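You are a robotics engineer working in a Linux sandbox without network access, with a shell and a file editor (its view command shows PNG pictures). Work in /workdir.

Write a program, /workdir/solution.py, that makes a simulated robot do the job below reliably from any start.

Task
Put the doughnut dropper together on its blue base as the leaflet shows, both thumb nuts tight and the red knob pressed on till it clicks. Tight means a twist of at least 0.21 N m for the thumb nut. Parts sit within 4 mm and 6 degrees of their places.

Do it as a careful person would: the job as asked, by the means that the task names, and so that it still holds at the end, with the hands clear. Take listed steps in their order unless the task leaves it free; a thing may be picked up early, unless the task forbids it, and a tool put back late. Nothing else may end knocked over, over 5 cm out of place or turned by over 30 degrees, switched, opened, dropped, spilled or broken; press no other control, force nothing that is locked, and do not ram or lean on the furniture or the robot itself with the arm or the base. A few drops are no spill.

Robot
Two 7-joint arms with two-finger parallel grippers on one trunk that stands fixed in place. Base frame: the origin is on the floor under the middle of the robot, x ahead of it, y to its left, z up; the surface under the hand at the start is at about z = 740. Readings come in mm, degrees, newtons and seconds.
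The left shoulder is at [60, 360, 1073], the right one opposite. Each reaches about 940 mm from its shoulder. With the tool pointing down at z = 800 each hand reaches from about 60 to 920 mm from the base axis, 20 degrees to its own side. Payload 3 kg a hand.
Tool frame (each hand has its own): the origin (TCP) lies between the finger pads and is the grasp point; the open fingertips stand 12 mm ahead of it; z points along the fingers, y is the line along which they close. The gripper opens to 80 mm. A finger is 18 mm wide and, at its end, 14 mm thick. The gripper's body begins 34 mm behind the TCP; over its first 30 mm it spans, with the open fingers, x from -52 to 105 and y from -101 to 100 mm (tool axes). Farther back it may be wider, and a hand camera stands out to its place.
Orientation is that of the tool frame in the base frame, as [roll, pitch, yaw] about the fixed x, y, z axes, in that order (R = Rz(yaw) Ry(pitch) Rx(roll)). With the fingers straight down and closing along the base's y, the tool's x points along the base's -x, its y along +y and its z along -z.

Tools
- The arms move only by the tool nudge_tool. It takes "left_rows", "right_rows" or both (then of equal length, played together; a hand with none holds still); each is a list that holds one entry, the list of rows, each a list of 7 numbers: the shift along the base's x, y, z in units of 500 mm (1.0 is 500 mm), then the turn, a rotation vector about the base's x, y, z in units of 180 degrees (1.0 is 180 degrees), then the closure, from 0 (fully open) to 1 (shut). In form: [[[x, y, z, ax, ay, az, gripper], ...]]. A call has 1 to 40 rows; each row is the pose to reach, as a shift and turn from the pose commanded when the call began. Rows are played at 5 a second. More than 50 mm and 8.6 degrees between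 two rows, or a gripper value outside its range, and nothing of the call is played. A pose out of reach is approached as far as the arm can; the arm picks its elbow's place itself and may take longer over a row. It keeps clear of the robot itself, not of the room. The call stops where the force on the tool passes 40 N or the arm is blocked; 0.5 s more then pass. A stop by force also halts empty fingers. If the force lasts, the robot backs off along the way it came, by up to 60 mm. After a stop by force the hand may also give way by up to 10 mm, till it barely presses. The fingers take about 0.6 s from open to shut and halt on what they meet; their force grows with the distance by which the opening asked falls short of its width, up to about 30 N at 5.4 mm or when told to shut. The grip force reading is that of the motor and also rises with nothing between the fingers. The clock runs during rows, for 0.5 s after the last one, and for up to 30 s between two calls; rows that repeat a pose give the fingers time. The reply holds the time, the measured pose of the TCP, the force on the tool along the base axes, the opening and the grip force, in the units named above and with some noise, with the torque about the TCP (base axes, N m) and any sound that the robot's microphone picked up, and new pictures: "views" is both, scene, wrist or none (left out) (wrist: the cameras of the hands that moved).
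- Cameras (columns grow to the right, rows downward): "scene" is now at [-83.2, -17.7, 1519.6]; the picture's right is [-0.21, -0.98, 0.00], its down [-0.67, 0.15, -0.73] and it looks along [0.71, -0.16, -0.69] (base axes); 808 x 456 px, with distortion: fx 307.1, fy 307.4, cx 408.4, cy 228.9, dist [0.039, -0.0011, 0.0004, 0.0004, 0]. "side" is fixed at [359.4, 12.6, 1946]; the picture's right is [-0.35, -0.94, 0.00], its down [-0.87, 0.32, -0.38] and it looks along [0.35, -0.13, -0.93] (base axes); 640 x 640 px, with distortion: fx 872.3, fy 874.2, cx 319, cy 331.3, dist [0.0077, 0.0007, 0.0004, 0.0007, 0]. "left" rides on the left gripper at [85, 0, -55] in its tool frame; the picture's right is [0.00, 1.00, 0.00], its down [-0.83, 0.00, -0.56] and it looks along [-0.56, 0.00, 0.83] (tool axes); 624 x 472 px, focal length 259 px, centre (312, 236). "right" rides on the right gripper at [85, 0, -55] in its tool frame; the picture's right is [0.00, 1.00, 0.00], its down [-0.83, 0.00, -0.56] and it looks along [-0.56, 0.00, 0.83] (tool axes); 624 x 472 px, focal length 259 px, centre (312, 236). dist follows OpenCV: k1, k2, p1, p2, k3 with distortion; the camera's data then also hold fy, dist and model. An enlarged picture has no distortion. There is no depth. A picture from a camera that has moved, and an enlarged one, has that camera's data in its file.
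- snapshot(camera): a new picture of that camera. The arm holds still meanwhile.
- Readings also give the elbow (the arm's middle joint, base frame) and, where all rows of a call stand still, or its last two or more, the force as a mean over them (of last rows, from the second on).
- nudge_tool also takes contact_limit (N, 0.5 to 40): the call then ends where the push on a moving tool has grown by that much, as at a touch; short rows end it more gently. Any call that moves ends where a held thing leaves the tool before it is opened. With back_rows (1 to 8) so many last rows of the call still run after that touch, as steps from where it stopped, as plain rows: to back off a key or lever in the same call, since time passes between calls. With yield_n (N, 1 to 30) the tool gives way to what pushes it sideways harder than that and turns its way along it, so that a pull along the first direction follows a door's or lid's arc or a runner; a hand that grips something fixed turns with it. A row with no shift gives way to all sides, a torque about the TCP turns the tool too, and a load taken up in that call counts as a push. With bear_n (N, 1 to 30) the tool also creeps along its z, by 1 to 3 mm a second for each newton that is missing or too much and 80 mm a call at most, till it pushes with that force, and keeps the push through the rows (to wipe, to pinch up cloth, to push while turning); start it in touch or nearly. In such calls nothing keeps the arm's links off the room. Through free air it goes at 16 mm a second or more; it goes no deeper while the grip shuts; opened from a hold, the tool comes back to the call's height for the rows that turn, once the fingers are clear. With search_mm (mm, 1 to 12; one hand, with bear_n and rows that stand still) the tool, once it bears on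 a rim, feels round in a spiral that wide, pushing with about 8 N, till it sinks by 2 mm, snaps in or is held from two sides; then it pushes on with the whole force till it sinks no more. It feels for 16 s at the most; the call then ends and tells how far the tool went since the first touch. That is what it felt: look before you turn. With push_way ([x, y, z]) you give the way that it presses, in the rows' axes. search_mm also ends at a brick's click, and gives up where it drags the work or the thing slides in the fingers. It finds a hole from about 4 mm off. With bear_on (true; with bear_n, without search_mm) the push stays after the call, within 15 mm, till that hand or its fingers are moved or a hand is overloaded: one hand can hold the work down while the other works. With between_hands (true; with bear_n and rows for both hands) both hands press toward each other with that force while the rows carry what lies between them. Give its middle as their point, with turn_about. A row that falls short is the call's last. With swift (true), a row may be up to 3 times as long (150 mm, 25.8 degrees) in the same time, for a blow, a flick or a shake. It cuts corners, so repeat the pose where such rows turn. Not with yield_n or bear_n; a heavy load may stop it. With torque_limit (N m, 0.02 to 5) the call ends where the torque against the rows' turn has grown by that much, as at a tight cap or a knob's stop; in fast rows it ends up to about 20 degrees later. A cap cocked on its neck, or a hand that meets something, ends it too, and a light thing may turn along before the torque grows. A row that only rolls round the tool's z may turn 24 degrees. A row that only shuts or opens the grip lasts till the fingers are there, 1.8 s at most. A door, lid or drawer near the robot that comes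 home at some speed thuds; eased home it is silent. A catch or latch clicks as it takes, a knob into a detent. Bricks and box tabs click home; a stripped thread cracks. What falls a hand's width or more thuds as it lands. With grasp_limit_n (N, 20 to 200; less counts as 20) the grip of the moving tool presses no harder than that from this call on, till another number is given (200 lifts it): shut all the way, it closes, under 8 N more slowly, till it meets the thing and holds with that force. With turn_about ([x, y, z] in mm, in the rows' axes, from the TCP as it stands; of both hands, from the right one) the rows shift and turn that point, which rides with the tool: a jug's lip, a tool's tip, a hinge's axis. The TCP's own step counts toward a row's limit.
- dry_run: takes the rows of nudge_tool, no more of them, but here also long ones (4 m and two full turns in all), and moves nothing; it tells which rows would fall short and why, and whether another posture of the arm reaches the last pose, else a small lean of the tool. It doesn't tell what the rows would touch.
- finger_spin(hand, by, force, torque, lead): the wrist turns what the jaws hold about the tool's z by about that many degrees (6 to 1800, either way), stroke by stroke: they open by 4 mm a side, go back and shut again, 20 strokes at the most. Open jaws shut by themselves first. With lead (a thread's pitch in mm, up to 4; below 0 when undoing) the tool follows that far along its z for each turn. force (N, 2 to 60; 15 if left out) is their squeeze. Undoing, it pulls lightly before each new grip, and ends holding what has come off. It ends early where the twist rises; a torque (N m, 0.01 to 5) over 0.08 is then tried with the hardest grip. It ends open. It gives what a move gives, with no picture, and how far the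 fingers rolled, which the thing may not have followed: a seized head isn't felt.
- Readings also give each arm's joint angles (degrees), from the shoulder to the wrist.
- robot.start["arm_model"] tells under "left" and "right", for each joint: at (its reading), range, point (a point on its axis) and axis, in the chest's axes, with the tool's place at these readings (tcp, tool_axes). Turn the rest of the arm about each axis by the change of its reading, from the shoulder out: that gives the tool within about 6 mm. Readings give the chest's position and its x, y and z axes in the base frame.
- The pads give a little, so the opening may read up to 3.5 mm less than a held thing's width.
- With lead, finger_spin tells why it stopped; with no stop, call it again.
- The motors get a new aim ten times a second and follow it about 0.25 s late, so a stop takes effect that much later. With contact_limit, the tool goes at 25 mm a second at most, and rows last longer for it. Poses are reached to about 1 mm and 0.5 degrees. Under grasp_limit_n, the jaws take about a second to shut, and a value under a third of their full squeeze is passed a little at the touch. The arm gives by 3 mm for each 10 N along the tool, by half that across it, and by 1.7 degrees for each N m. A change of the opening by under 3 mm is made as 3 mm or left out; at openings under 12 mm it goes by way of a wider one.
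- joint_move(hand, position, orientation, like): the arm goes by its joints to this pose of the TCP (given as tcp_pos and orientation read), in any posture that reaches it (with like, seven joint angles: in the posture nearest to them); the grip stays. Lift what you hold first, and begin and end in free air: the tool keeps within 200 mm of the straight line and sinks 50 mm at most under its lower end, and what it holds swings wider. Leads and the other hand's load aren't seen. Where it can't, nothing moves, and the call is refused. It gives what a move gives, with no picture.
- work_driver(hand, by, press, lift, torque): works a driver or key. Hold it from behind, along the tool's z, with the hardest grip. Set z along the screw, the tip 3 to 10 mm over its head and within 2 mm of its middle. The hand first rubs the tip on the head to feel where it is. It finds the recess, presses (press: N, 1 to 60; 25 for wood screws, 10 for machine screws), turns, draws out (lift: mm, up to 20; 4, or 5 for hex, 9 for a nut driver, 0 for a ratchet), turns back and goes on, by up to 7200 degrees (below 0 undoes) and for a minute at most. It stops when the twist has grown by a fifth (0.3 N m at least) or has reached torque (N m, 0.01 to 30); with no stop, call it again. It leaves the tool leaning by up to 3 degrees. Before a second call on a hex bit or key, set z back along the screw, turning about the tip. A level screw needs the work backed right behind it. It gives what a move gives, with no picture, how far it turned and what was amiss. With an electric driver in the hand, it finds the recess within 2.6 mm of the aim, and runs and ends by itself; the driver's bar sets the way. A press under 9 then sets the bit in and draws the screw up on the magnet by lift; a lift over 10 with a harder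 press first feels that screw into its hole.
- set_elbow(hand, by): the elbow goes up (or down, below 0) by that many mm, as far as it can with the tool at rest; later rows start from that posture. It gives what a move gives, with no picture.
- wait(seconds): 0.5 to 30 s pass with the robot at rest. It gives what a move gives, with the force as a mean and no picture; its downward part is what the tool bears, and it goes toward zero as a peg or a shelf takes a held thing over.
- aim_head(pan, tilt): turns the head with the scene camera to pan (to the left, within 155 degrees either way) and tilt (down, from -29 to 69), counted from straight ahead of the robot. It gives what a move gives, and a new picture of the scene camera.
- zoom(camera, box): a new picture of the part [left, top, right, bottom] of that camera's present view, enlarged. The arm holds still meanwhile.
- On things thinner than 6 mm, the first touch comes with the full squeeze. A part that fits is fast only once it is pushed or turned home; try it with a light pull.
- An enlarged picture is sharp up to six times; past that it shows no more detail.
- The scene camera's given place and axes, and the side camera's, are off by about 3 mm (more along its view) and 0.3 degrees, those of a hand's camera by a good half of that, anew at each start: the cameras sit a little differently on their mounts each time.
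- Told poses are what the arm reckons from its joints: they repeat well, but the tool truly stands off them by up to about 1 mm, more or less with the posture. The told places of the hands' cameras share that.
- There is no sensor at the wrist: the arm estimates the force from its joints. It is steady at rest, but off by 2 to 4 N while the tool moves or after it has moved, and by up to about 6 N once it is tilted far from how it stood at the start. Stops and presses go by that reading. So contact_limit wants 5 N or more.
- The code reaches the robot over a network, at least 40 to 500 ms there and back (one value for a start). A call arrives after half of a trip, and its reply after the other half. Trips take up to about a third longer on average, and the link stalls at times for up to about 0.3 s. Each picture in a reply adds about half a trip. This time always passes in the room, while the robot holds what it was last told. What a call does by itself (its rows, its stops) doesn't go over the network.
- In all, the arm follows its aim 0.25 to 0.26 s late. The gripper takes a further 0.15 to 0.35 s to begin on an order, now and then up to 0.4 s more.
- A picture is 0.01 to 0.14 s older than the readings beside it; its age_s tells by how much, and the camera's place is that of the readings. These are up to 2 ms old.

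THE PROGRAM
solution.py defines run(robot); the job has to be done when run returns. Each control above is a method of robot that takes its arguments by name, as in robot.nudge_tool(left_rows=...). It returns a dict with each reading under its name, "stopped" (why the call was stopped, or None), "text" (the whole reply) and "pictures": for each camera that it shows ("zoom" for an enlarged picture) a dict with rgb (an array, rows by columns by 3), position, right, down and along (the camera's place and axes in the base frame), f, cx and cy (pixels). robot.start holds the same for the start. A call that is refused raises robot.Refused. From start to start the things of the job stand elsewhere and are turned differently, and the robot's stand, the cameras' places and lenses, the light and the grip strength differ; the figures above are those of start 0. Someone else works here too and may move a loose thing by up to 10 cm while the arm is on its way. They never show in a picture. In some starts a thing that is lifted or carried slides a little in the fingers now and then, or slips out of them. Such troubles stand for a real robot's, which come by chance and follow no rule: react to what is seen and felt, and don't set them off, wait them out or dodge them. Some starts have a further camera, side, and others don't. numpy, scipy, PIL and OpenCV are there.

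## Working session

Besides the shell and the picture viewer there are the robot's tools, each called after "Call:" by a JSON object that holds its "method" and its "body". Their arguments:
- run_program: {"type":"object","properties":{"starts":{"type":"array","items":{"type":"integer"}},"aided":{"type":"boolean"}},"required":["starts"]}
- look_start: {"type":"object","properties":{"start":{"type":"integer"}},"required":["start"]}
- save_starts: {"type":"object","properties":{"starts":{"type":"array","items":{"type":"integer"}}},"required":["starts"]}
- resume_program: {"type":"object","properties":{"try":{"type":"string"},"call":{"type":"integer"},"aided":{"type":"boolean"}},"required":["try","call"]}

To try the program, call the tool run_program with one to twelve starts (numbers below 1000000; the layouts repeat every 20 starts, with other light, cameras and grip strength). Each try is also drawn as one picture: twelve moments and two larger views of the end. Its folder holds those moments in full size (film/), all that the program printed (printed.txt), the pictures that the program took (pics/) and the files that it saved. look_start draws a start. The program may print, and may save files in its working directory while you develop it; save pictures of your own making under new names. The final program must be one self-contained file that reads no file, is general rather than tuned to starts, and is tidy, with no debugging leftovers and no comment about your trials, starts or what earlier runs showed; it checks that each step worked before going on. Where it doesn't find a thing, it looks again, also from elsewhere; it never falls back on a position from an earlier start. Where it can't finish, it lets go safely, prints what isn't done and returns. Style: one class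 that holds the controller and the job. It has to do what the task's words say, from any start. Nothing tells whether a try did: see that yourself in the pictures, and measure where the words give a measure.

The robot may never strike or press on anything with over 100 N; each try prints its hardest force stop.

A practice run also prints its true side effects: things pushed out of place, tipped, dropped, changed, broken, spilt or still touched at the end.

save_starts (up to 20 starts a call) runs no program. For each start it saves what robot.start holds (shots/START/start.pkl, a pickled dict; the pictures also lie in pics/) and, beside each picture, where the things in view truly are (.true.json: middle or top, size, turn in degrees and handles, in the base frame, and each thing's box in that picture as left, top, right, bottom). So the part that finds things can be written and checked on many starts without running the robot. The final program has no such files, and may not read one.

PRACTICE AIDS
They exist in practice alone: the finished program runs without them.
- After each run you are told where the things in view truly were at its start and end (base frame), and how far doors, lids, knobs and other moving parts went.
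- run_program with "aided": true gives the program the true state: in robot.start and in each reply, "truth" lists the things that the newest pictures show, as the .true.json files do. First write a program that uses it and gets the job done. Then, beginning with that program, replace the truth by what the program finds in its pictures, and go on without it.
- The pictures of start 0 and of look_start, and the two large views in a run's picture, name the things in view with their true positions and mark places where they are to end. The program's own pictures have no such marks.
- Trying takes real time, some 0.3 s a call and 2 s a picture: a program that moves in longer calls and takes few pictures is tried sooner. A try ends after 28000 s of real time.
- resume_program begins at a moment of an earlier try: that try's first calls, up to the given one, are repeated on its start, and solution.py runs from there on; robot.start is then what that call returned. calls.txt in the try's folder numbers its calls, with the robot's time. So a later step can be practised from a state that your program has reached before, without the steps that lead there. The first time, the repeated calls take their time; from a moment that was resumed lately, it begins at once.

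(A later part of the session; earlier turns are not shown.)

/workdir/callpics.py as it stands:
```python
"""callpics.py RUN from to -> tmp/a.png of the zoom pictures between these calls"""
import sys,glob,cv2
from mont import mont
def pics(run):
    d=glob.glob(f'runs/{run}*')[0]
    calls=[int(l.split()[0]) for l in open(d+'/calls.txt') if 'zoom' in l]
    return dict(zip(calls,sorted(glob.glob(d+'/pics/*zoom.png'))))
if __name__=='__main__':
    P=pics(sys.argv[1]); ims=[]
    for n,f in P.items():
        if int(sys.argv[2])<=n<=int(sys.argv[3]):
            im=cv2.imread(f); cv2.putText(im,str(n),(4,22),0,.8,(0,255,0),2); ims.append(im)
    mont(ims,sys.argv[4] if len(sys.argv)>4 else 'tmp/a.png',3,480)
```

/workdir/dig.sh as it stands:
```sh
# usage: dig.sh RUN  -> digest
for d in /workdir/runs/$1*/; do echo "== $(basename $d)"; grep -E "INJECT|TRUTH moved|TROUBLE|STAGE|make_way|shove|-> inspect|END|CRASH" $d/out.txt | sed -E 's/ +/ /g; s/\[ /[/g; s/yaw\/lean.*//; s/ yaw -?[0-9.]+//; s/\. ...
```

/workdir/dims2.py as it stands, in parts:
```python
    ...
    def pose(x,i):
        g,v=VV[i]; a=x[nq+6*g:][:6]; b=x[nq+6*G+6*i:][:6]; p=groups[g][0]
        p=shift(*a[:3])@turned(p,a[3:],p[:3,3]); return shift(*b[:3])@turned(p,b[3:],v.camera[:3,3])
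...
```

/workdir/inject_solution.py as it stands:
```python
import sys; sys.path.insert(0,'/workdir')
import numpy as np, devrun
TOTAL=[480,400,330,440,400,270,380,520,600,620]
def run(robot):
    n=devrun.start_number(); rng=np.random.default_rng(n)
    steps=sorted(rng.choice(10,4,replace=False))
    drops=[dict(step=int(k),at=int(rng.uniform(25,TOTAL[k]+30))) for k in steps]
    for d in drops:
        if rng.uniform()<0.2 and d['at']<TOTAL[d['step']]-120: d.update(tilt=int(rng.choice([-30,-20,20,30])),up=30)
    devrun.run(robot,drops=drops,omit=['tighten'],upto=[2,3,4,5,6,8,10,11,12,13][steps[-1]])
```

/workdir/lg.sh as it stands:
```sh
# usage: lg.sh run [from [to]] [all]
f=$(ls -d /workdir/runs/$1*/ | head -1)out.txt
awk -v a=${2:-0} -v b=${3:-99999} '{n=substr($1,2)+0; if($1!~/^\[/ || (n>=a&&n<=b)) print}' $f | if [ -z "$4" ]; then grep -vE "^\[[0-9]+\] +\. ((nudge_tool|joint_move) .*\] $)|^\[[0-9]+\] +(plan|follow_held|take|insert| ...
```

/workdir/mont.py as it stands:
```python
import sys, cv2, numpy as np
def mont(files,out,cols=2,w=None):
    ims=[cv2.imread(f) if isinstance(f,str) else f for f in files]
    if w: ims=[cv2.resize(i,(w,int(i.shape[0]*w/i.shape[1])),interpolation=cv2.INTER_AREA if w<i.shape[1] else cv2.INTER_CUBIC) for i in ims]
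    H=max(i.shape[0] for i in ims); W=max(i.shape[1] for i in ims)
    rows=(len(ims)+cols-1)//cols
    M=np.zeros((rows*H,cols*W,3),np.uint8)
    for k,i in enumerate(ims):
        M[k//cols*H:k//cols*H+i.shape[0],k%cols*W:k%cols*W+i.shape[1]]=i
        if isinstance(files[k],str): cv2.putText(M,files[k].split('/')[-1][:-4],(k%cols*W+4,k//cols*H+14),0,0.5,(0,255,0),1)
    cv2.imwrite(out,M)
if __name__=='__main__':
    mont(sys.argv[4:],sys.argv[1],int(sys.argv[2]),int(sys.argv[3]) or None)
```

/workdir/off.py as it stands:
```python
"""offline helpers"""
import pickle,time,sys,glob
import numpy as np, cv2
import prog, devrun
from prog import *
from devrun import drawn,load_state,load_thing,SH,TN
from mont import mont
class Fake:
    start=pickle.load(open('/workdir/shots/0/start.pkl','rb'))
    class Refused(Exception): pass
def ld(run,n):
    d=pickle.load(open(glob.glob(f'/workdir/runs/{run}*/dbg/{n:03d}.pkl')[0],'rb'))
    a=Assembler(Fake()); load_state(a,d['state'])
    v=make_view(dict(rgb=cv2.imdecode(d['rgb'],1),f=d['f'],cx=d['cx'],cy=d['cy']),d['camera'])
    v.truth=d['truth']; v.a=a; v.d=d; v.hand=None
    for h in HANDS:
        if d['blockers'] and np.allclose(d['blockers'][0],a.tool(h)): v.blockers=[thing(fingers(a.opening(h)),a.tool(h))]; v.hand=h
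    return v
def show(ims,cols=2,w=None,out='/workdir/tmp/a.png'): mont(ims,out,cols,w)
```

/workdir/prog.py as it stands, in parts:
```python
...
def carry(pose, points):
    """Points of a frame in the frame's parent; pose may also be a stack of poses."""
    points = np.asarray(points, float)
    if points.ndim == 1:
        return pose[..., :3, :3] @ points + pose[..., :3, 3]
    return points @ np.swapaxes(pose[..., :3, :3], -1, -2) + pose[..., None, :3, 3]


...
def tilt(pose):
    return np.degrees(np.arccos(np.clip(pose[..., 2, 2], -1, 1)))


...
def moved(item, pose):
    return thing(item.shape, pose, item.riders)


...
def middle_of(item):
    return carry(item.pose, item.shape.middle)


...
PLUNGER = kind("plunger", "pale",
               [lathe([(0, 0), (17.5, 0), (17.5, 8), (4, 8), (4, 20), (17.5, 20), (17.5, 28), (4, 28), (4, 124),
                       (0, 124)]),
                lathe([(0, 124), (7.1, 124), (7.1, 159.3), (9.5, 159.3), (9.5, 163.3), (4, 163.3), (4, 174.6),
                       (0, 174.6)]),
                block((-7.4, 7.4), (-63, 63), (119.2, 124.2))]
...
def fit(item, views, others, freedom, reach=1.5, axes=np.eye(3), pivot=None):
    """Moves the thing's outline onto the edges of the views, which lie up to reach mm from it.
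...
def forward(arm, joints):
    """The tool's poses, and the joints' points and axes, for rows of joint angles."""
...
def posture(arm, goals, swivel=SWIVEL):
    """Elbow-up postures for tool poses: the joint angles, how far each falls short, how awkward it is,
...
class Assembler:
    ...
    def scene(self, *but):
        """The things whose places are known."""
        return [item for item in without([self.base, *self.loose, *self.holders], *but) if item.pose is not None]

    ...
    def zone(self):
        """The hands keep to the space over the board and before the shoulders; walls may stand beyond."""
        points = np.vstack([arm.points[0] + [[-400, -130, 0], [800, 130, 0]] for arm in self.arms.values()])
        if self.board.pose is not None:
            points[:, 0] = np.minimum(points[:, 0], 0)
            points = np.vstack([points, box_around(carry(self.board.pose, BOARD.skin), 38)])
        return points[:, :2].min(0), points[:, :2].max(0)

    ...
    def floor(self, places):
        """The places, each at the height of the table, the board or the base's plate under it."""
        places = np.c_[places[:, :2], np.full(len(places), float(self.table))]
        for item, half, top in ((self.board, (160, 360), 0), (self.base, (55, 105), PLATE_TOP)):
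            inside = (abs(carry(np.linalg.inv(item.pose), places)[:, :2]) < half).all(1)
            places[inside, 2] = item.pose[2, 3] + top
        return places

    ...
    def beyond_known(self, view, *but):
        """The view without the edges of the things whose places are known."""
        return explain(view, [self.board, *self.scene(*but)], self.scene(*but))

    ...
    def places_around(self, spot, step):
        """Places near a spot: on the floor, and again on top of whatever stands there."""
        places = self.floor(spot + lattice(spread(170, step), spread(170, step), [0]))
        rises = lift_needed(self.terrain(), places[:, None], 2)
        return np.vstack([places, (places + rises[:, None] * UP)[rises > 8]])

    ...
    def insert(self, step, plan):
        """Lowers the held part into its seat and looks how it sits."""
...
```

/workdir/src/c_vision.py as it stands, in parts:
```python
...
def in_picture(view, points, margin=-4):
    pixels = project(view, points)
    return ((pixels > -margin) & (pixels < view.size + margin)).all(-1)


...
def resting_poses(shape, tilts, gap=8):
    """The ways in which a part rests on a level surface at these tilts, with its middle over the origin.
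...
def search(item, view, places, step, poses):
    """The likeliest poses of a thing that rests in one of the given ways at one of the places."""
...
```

```bash
cd /workdir; bash lg.sh 029_start109 283 318 all | cut -c1-220; python3 mont.py tmp/a.png 3 480 $(ls runs/029_start116/dbg/*.jpg | awk -F/ '{n=$4+0; if(n>=330&&n<=375) print}' | head -9)
```

```text
[283] . nudge_tool r 20 t 690.8 [768.5 -440.8 1039. ] o 80.0 F [1.2, 0.9, 0.1] q [8 33 -19 78 10 70 73] 
[284] . nudge_tool r 5 t 692.4 [780.4 -456.8 980. ] o 80.0 F [0.9, -1.8, 0.4] q [6 39 -19 78 13 66 79] 
[285] fit plunger [285] sup 0.87 [774.6 -450.5 840. ] tilt 0.0 d [-5.7 6.2 -0.7] err [-0.4 -0.5 1. ] ttilt 0
[285] plan plunger (real 1009s)
[285] -> right final cost 0.15 w 19 lift 0 yaw/lean (-64, 0) (27, 0) [774.6 -450.5 914. ] [735.3 -122.1 973.6]
[286] . nudge_tool r 8 t 696.2 [775. -450.6 938.9] o 33.5 F [1.8, -1.1, 0.2] q [3 39 -14 82 10 60 51] 
[287] . nudge_tool r 1 {'contact_limit': 7} t 697.0 [775. -450.6 939.1] o 33.5 F [1.8, -1.0, 0.2] q [3 39 -14 82 10 60 51] 
[288] . nudge_tool r 6 {'contact_limit': 7} t 698.9 [774.6 -451.1 914.2] o 33.5 F [2.5, -0.1, 1.5] q [3 41 -13 83 10 57 51] 
[289] . nudge_tool r 2 t 700.4 [774.4 -450.3 914.4] o 18.3 F [1.4, -0.9, 1.4] q [3 41 -14 83 10 57 51] 
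[290] . nudge_tool r 4 t 701.8 [773.8 -450.3 958.5] o 18.3 F [1.2, -1.3, -2.6] q [4 38 -14 82 9 62 52] 
[290] follow_held (real 1019s)
[291] fit plunger [291] sup 0.88 [774. -450.5 884.7] tilt 0.5 d [0.4 0.3 0.5] err [0. -0.5 0.7] ttilt 0
[291] bring plunger (real 1023s)
[291] plan plunger (real 1023s)
[291] -> right final cost 0.03 w lift 0 yaw/lean (-64, 0) (26, 0) [773.9 -451. 958. ] [735.6 -121.9 973.4]
[291] INJECT drop {'step': 8, 'at': 329}
[292] . nudge_tool r 15 t 709.3 [644.1 -142. 996.6] o 34.3 F [2.1, -1.3, 0.1] q [16 17 5 107 -2 56 2] 
[292] TRUTH moved batter hopper [517.0, -202.0, 783.0] yaw -59.0 tilt 180
[293] . nudge_tool r 6 t 711.1 [643.9 -142.3 1021.4] o 0.0 F [1.4, -1.3, -1.8] q [16 16 5 106 -2 59 2] 
[293] TROUBLE it slipped out of the fingers
[293] free_hands (real 1035s)
[294] . nudge_tool r 5 t 712.9 [644.5 -142.6 1051.1] o 0.0 F [1.5, 0.0, -0.6] q [16 14 5 103 -1 63 2] 
[295] . nudge_tool r 10 t 715.7 [650. -270.1 1141.2] o 0.0 F [2.4, 0.4, 0.3] q [10 6 -1 100 0 74 9] 
[296] . joint_move r t 718.9 [439.8 -360.7 1140.4] o 0.0 F [1.6, -0.4, 0.6] q [-1 -32 0 140 0 73 -91] 
[296] survey (real 1040s)
[297] fit base [297] sup 0.55 [737.2 -122. 810.4] tilt 0.0 d [2.8 0.3 0.4] err [3.2 0. 3.4] ttilt 0
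[297] fit knob [297] sup 0.82 [756.6 -377.9 767.4] tilt 0.0 d [-0. -0.1 -0. ] err [2.6 -3.9 1.4] ttilt 0
[297] inspect plunger (real 1042s)
[298] . joint_move r t 722.8 [649.9 -270.2 1141.2] o 0.0 F [0.5, -1.1, -0.3] q [17 6 -8 100 1 74 8] 
[299] . nudge_tool r 12 t 726.0 [601.2 -167. 983.6] o 80.0 F [2.1, -1.8, -0.2] q [27 10 -8 119 2 51 -12] 
[301] . nudge_tool r 16 t 730.4 [668.8 -184.7 982.7] o 80.0 F [1.3, -0.5, -1.2] q [14 20 2 105 0 55 -104] 
[302] fit plunger [300, 302] sup 0.25 [640.4 -163.2 846.8] tilt 43.7 d [1.5 -1.1 1.3] err [89.4 -91.2 92.8] ttilt 93
[302] fit plunger [300, 302] sup 0.29 [639.7 -168.2 850.5] tilt 41.3 d [0.9 -1.1 -0.1] err [88.7 -96.2 96.5] ttilt 93
[302] fit plunger [300, 302] sup 0.27 [641.1 -158.2 847.4] tilt 38.3 d [2.2 -1.1 1.9] err [90.1 -86.2 93.4] ttilt 93
[302] fit plunger [300, 302] sup 0.26 [643.7 -142.3 839.8] tilt 30.9 d [-0.2 -0.2 -0.8] err [92.7 -70.3 85.8] ttilt 93
[302] fit plunger [300, 302] sup 0.28 [639.9 -148.1 836.2] tilt 33.1 d [1.1 -1. 0.7] err [88.9 -76.1 82.2] ttilt 93
[302] fit plunger [300, 302] sup 0.31 [635.9 -167.4 847.2] tilt 36.9 d [2.1 -0.3 1.7] err [84.9 -95.4 93.2] ttilt 93
[302] fit plunger [300, 302] sup 0.31 [636.3 -167.1 847.1] tilt 37.1 d [0.4 0.3 -0.1] err [85.3 -95.1 93.1] ttilt 93
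[302] fit plunger [300] sup 0.26 [636.4 -167.1 847. ] tilt 37.1 d [0.1 0. -0.1] err [85.4 -95.1 93. ] ttilt 93
[302] fit plunger [302] sup 0.36 [636.3 -167.1 847.1] tilt 37.1 d [0. 0. -0.] err [85.3 -95.1 93.1] ttilt 93
[302] -> inspect False
[303] . nudge_tool r 20 t 756.4 [650.3 -270.5 1141.3] o 80.0 F [2.7, -0.2, 0.3] q [17 7 -8 100 1 74 8] 
[304] . joint_move r t 759.6 [439.9 -360.7 1141.7] o 80.0 F [1.7, 0.4, 0.8] q [-1 -32 0 140 0 73 -90] 
[305] fit plunger [305] sup 0.63 [548.6 -72.1 755.6] tilt 93.0 d [-95.3 70. -192. ] err [-2.4 -0.1 1.6] ttilt 93
[305] inspect plunger (real 1127s)
[306] . joint_move r t 768.1 [650.3 -270.5 1141.5] o 80.0 F [0.6, -0.7, 0.2] q [15 7 -7 100 1 74 8] 
[307] . nudge_tool r 16 t 772.1 [523.4 -114.5 898.1] o 80.0 F [1.5, -0.5, 0.6] q [32 11 -4 133 1 36 -33] 
[309] . nudge_tool r 16 t 776.5 [650.5 -270.1 1140.4] o 80.0 F [0.5, -0.3, 0.5] q [21 7 -13 100 2 74 7] 
[310] . joint_move r t 777.4 [650.6 -270.3 1141.6] o 80.0 F [1.5, 0.1, -0.3] q [21 7 -13 100 2 74 7] 
[311] . nudge_tool r 17 t 781.6 [505.2 -47.4 897.6] o 80.0 F [1.6, -1.2, 0.1] q [35 14 0 128 0 37 66] 
[312] fit plunger [308, 312] sup 0.69 [550.9 -72.2 754.4] tilt 92.8 d [2.4 -0.1 -1.2] err [-0.1 -0.2 0.4] ttilt 93
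[312] fit plunger [308, 312] sup 0.71 [550.9 -72.1 754.4] tilt 92.8 d [2.4 -0.1 -1.2] err [-0.1 -0.1 0.4] ttilt 93
[312] fit plunger [308, 312] sup 0.69 [550.9 -72.2 754.4] tilt 92.8 d [2.4 -0.1 -1.2] err [-0.1 -0.2 0.4] ttilt 93
[312] fit plunger [308, 312] sup 0.65 [551. -72.2 754.1] tilt 92.8 d [2.4 -0.2 -1.5] err [-0. -0.2 0.1] ttilt 93
[312] fit plunger [308, 312] sup 0.65 [550.9 -72.2 754.2] tilt 92.9 d [2.3 -0.2 -1.4] err [-0.1 -0.2 0.2] ttilt 93
[312] fit plunger [308, 312] sup 0.65 [551. -72.2 754.2] tilt 92.8 d [2.4 -0.1 -1.4] err [-0. -0.2 0.2] ttilt 93
[312] fit plunger [308, 312] sup 0.71 [550.9 -72.1 754.5] tilt 93.0 d [-0. -0. 0.2] err [-0.1 -0.1 0.5] ttilt 93
[312] fit plunger [308] sup 0.69 [550.9 -71.9 754.2] tilt 93.0 d [-0. 0.2 -0.4] err [-0.1 0.1 0.2] ttilt 93
[312] fit plunger [312] sup 0.82 [551.2 -72.4 754.1] tilt 93.0 d [0.3 -0.3 -0.4] err [0.2 -0.4 0.1] ttilt 93
[312] -> inspect True
[312] mount plunger (real 1199s)
[312] take plunger (real 1200s)
[312] plan plunger (real 1200s)
[312] -> left STAGE tilt 0 cost 9.64 w 14.2 lift 0 yaw/lean (-136, 33) (-135, -60) [507.6 -113.6 758.4] [516.8 -25. 888.1]
[313] . nudge_tool r 17 t 815.9 [650.4 -270.5 1141.8] o 80.0 F [0.8, -1.0, 0.3] q [18 7 -10 100 1 74 8] 
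[314] . joint_move r t 819.0 [439.9 -360.6 1141. ] o 80.0 F [3.1, 0.0, -1.0] q [-1 -32 1 140 0 72 -90] 
[315] . joint_move l t 822.2 [650.1 269.1 1141.2] o 80.0 F [1.3, 0.4, -0.5] q [15 7 -7 100 1 74 8] 
[316] . nudge_tool l 20 t 827.1 [488.6 -125.9 857. ] o 80.0 F [0.6, -0.5, 1.0] q [44 40 15 95 -45 65 -50] 
[317] . nudge_tool l 4 t 828.6 [486.4 -140.7 822.8] o 79.6 F [5.3, 3.9, 21.9] q [45 44 14 93 -49 62 -49] 
[317] TRUTH moved batter hopper [516.0, -212.0, 783.0] yaw -60.0 tilt 180
[317] TROUBLE the arm fell short
[317] free_hands (real 1259s)
[318] . nudge_tool l 2 t 829.6 [486.5 -140.6 822.8] o 79.6 F [5.0, 4.1, 21.8] q [45 44 14 93 -49 62 -49] 
```

View /workdir/tmp/a.png

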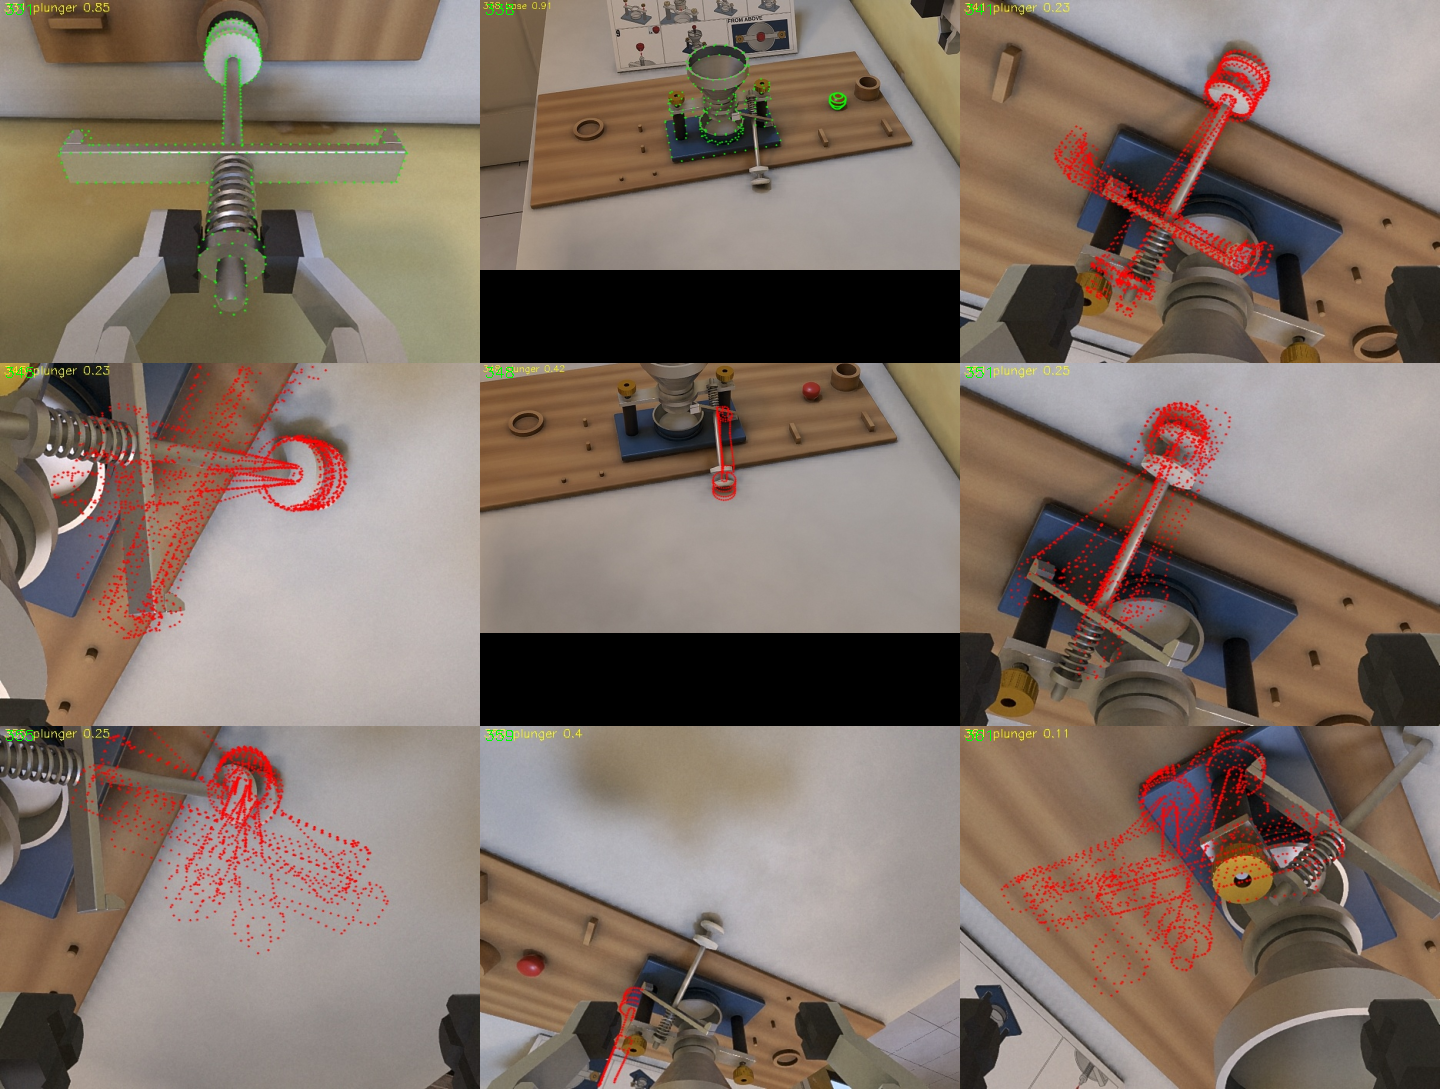

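```bash
cd /workdir; cat > tmp/t3.py <<'E'
import sys; sys.path.insert(0,'/workdir')
from off import *
np.set_printoptions(precision=2,suppress=True)
v=ld('029_start116',93); a=v.a; arm=a.arms['right']
print(a.zone(), a.board.pose[:3,3])
for q in ([-23,50,32,97,55,40,-126],[-24,45,32,100,55,42,-123],[-25,38,32,101,55,45,-118],[1,50,-24,69,21,64,38]):
    T,P,A=forward(arm,np.array([q],float)); print(q,T[0,:3,3]); print(' pts',P[0,3:].round().tolist(),' ax6',A[0,5],'ax4',A[0,3])
    r=posture(arm,T); print(' plan',r.joints[0].round(),r.line[0,[2,3,-1]].round().tolist())
print(arm.limits, arm.at)
E
python3 tmp/t3.py; ls runs/029_start116/film; grep -h "leant" runs/*/out.txt | wc -l;  grep -l "leant" runs/*/out.txt
```

```text
(array([-340.  , -522.24]), array([1020.17,  490.  ])) [ 811.47 -119.61  752.21]
[-23, 50, 32, 97, 55, 40, -126] [ 747.54 -209.22  836.18]
 pts [[341.0, -432.0, 1223.0], [643.0, -335.0, 991.0], [643.0, -335.0, 991.0], [728.0, -291.0, 891.0]]  ax6 [0.65 0.31 0.69] ax4 [0.02 0.91 0.41]
 plan [  15.   46.  -15.   95.   86.   63. -134.] [[705.0, -389.0, 956.0], [652.0, -332.0, 999.0], [339.0, -309.0, 1235.0]]
[-24, 45, 32, 100, 55, 42, -123] [ 740.07 -214.27  867.81]
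 pts [[327.0, -431.0, 1247.0], [636.0, -341.0, 1022.0], [636.0, -341.0, 1022.0], [722.0, -296.0, 923.0]]  ax6 [0.63 0.33 0.7 ] ax4 [0.   0.93 0.37]
 plan [  14.   41.  -15.   98.   83.   63. -131.] [[700.0, -393.0, 989.0], [644.0, -337.0, 1030.0], [325.0, -314.0, 1258.0]]
[-25, 38, 32, 101, 55, 45, -118] [ 747.03 -223.59  931.7 ]
 pts [[305.0, -426.0, 1279.0], [635.0, -350.0, 1080.0], [635.0, -350.0, 1080.0], [727.0, -304.0, 987.0]]  ax6 [0.57 0.36 0.74] ax4 [-0.02  0.95  0.33]
 plan [  14.   35.  -15.   99.   79.   63. -125.] [[702.0, -401.0, 1053.0], [642.0, -346.0, 1088.0], [304.0, -323.0, 1287.0]]
[1, 50, -24, 69, 21, 64, 38] [ 795.64 -550.88  920.69]
 pts [[351.0, -388.0, 1218.0], [711.0, -516.0, 1126.0], [711.0, -516.0, 1126.0], [793.0, -551.0, 1021.0]]  ax6 [0.41 0.91 0.01] ax4 [ 0.25  0.92 -0.31]
 plan [ -5.  48. -15.  69.  13.  63.  41.] [[791.0, -552.0, 1141.0], [709.0, -521.0, 1126.0], [346.0, -405.0, 1223.0]]
[[-164.  164.]
 [ -99.   99.]
 [-164.  164.]
 [   6.  174.]
 [-164.  164.]
 [ -33.  179.]
 [-209.  119.]] [  1.55 -13.97   1.17 138.26   0.34  55.74   2.49]
00_0s.png
01_92s.png
02_241s.png
03_473s.png
04_938s.png
05_1310s.png
06_2015s.png
07_2773s.png
08_3597s.png
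09_4219s.png
10_4931s.png
11_5610s.png
27
runs/018_start0/out.txt
runs/018_start3/out.txt
runs/029_start116/out.txt
```

View /workdir/runs/029_start116/film.png

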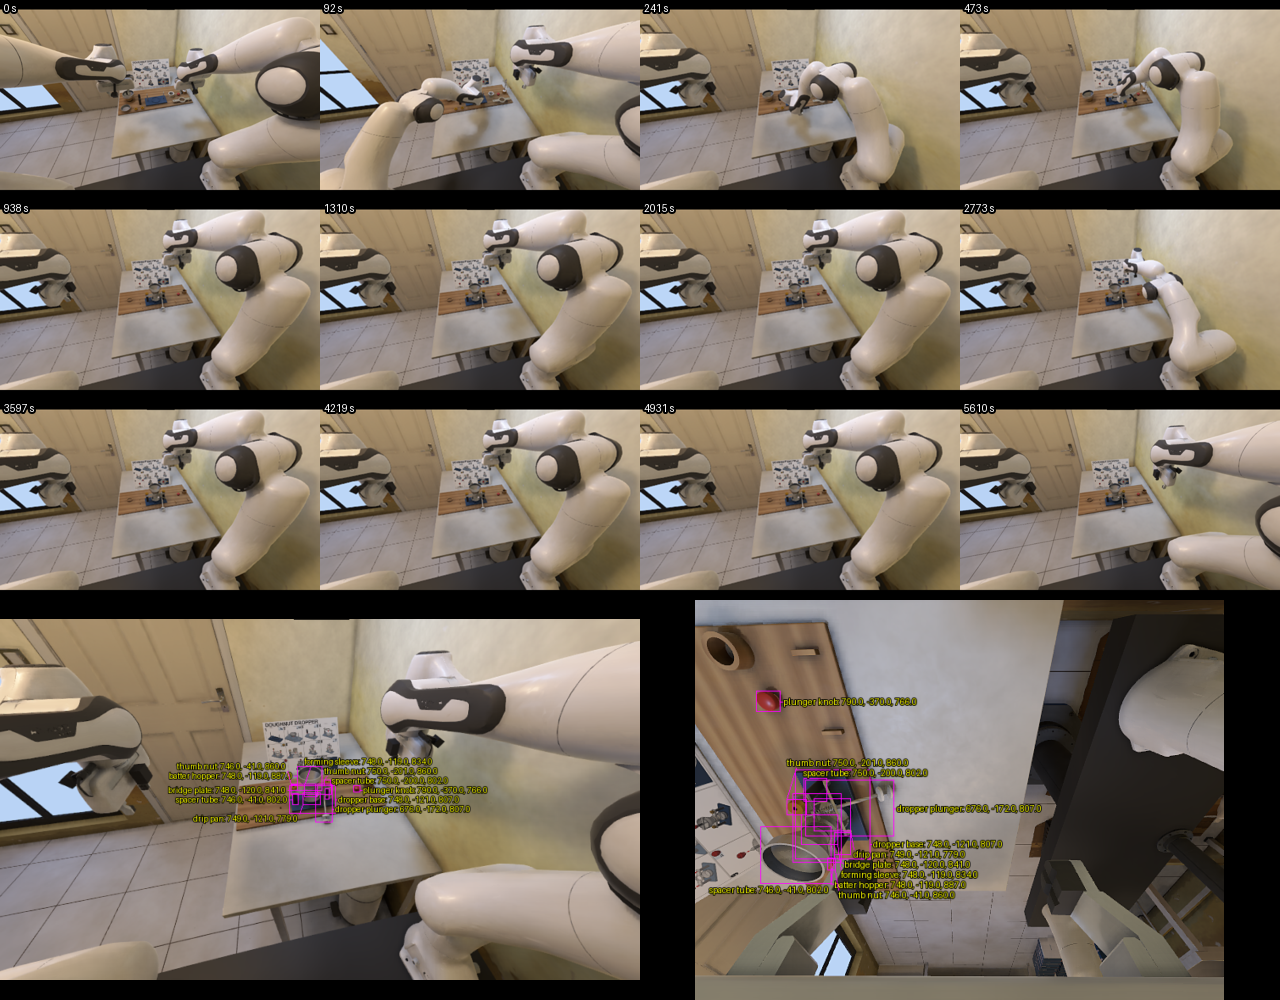

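```bash
cd /workdir
cat > solution.py <<'E'
def run(robot):
    def show(r): print(r['right_tcp_pos'],r['right_orientation'],r['right_joint angles'],r['right_elbow'],r['right_opening'],r['clock'],r['stopped'],[l for l in r['text'].split('\n') if not l.startswith(('left','right_','clock','chest','head'))][:3])
    show(robot.start)
    show(robot.set_elbow(hand='right',by=100))
    show(robot.set_elbow(hand='right',by=100))
    show(robot.nudge_tool(right_rows=[[[0,0,-0.01*k,0,0,0,1] for k in range(1,5)]]))
E
cat > tmp/t4.py <<'E'
import sys; sys.path.insert(0,'/workdir')
from off import *
for n in (348,359):
    v=ld('029_start116',n); a=v.a; part=a.lost[0]; T=v.truth['dropper plunger'][0]; print(T['centre'],T['tilt'])
    spot=a.floor(middle_of(part)[None])[0]; w=a.beyond_known(v)
    for tilts,gap in (([0,93],8),([20,35,50,65,80],14)):
        t=time.time(); step=5; places=a.places_around(spot,step)
        poses=search(part,w,places[in_picture(w,places)],step,resting_poses(PLUNGER,tilts,gap)); t1=time.time()-t
        for p in poses[:6]:
            q,s=fit(moved(part,p),[w],a.scene(),[5,5,1,4,4,4],reach=5); print('  ',np.round(carry(q,PLUNGER.middle)-T['centre']),round(float(tilt(q))),round(s,2))
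        print(n,tilts,round(t1))
E
python3 tmp/t4.py
```

```text
[676.0, -172.0, 807.0] 51
   [-68.   2.  20.] 0 0.43
   [-67.   2.  21.] 1 0.36
   [-38.   3.  20.] 1 0.49
   [-68.   2.  20.] 0 0.44
   [-37.  17.  20.] 1 0.33
   [-66.   2.  21.] 1 0.34
348 [0, 93] 5
   [-12.   2.  14.] 49 0.35
   [-12.  -3.  15.] 50 0.32
   [-2. -2. -2.] 64 0.3
   [-22.   4.  27.] 37 0.34
   [-99.  11.  15.] 35 0.32
   [-28.   3.  21.] 24 0.39
348 [20, 35, 50, 65, 80] 9
[676.0, -172.0, 807.0] 51
   [115. -53.  33.] 2 0.3
   [ 59. -61.  32.] 0 0.36
   [ 99. -43.  48.] 2 0.41
   [-73.  -3.  20.] 1 0.32
   [ 36. -47.  48.] 3 0.4
   [ -5.  10. -40.] 95 0.31
359 [0, 93] 26
   [-81.  -2.  21.] 19 0.32
   [-0.  0. -2.] 65 0.32
   [-64.  43.  15.] 36 0.44
   [ -64. -123.   15.] 37 0.29
   [123. -49.  49.] 22 0.39
   [-63. -57.  15.] 35 0.28
359 [20, 35, 50, 65, 80] 46
```

Call:
{"method": "resume_program", "body": {"try": "runs/029_start116", "call": 89, "aided": true}}

```text
start 116: the program ran to its end; ended at 261 s after 3 calls; force stops 0; side effects: drop spacer0 is still touched; picture: runs/030_start116/film.png
truly, at the start (base frame, mm): dropper base middle [748.0, -121.0, 807.0], turned -89.0 degrees; drip pan middle [691.0, 168.0, 764.0], turned -89.0 degrees; bridge plate middle [697.0, -377.0, 770.0], turned -89.0 degrees; forming sleeve middle [788.0, -290.0, 774.0], turned -89.0 degrees; batter hopper middle [817.0, 136.0, 795.0], turned -89.0 degrees; dropper plunger middle [817.0, -444.0, 839.0], turned 1.0 degrees; spacer tube middle [734.0, 34.0, 787.0], turned -89.0 degrees; spacer tube middle [794.0, 36.0, 787.0], turned -89.0 degrees; plunger knob middle [790.0, -370.0, 766.0], turned -179.0 degrees; thumb nut middle [668.0, 77.0, 760.0], turned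 -179.0 degrees; thumb nut middle [670.0, 17.0, 760.0], turned -179.0 degrees
truly, at the end (base frame, mm): dropper base middle [748.0, -121.0, 807.0], turned -89.0 degrees; drip pan middle [749.0, -121.0, 779.0], turned -149.0 degrees; bridge plate middle [697.0, -377.0, 770.0], turned -89.0 degrees; forming sleeve middle [788.0, -290.0, 774.0], turned -89.0 degrees; batter hopper middle [817.0, 136.0, 795.0], turned -89.0 degrees; dropper plunger middle [817.0, -444.0, 839.0], turned 1.0 degrees; spacer tube middle [752.0, -200.0, 914.0], turned 156.0 degrees; spacer tube middle [794.0, 36.0, 787.0], turned -89.0 degrees; plunger knob middle [790.0, -370.0, 766.0], turned -179.0 degrees; thumb nut middle [668.0, 77.0, 760.0], turned -179.0 degrees; thumb nut middle [670.0, 17.0, 760.0], turned -179.0 degrees; doughnut dropper board middle [808.0, -119.0, 762.0], turned -89.0 degrees; leaflet middle [1108.0, -135.0, 873.0], turned -91.0 degrees
[748.8, -212.9, 964.9] [-179.5, 53.4, -102.7] [-22.8, 34.3, 31.0, 100.4, 51.4, 46.1, -111.8] [294.2, -412.9, 1294.0] 19.8 257.4 None ["right joints allow a turn about the tool's z of: [230.0, -160.0]"]
[748.8, -212.7, 965.4] [-179.5, 53.4, -102.6] [-11.8, 31.7, 17.5, 99.6, 59.2, 50.8, -115.0] [292.9, -383.0, 1299.7] 19.8 258.7 None ['right hand out of reach, approached as far as the arm can: row 1']
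[748.8, -212.9, 965.2] [-179.5, 53.4, -102.7] [-11.9, 31.7, 17.6, 99.6, 59.2, 50.7, -115.0] [292.9, -383.9, 1299.9] 19.8 259.7 None ['right hand out of reach, approached as far as the arm can: row 1']
[748.7, -212.8, 945.6] [-179.5, 53.4, -102.7] [-11.9, 33.7, 17.8, 99.5, 59.8, 49.7, -116.7] [301.0, -385.2, 1293.0] 19.8 261.2 None ["right joints allow a turn about the tool's z of: [240.0, -160.0]"]
```

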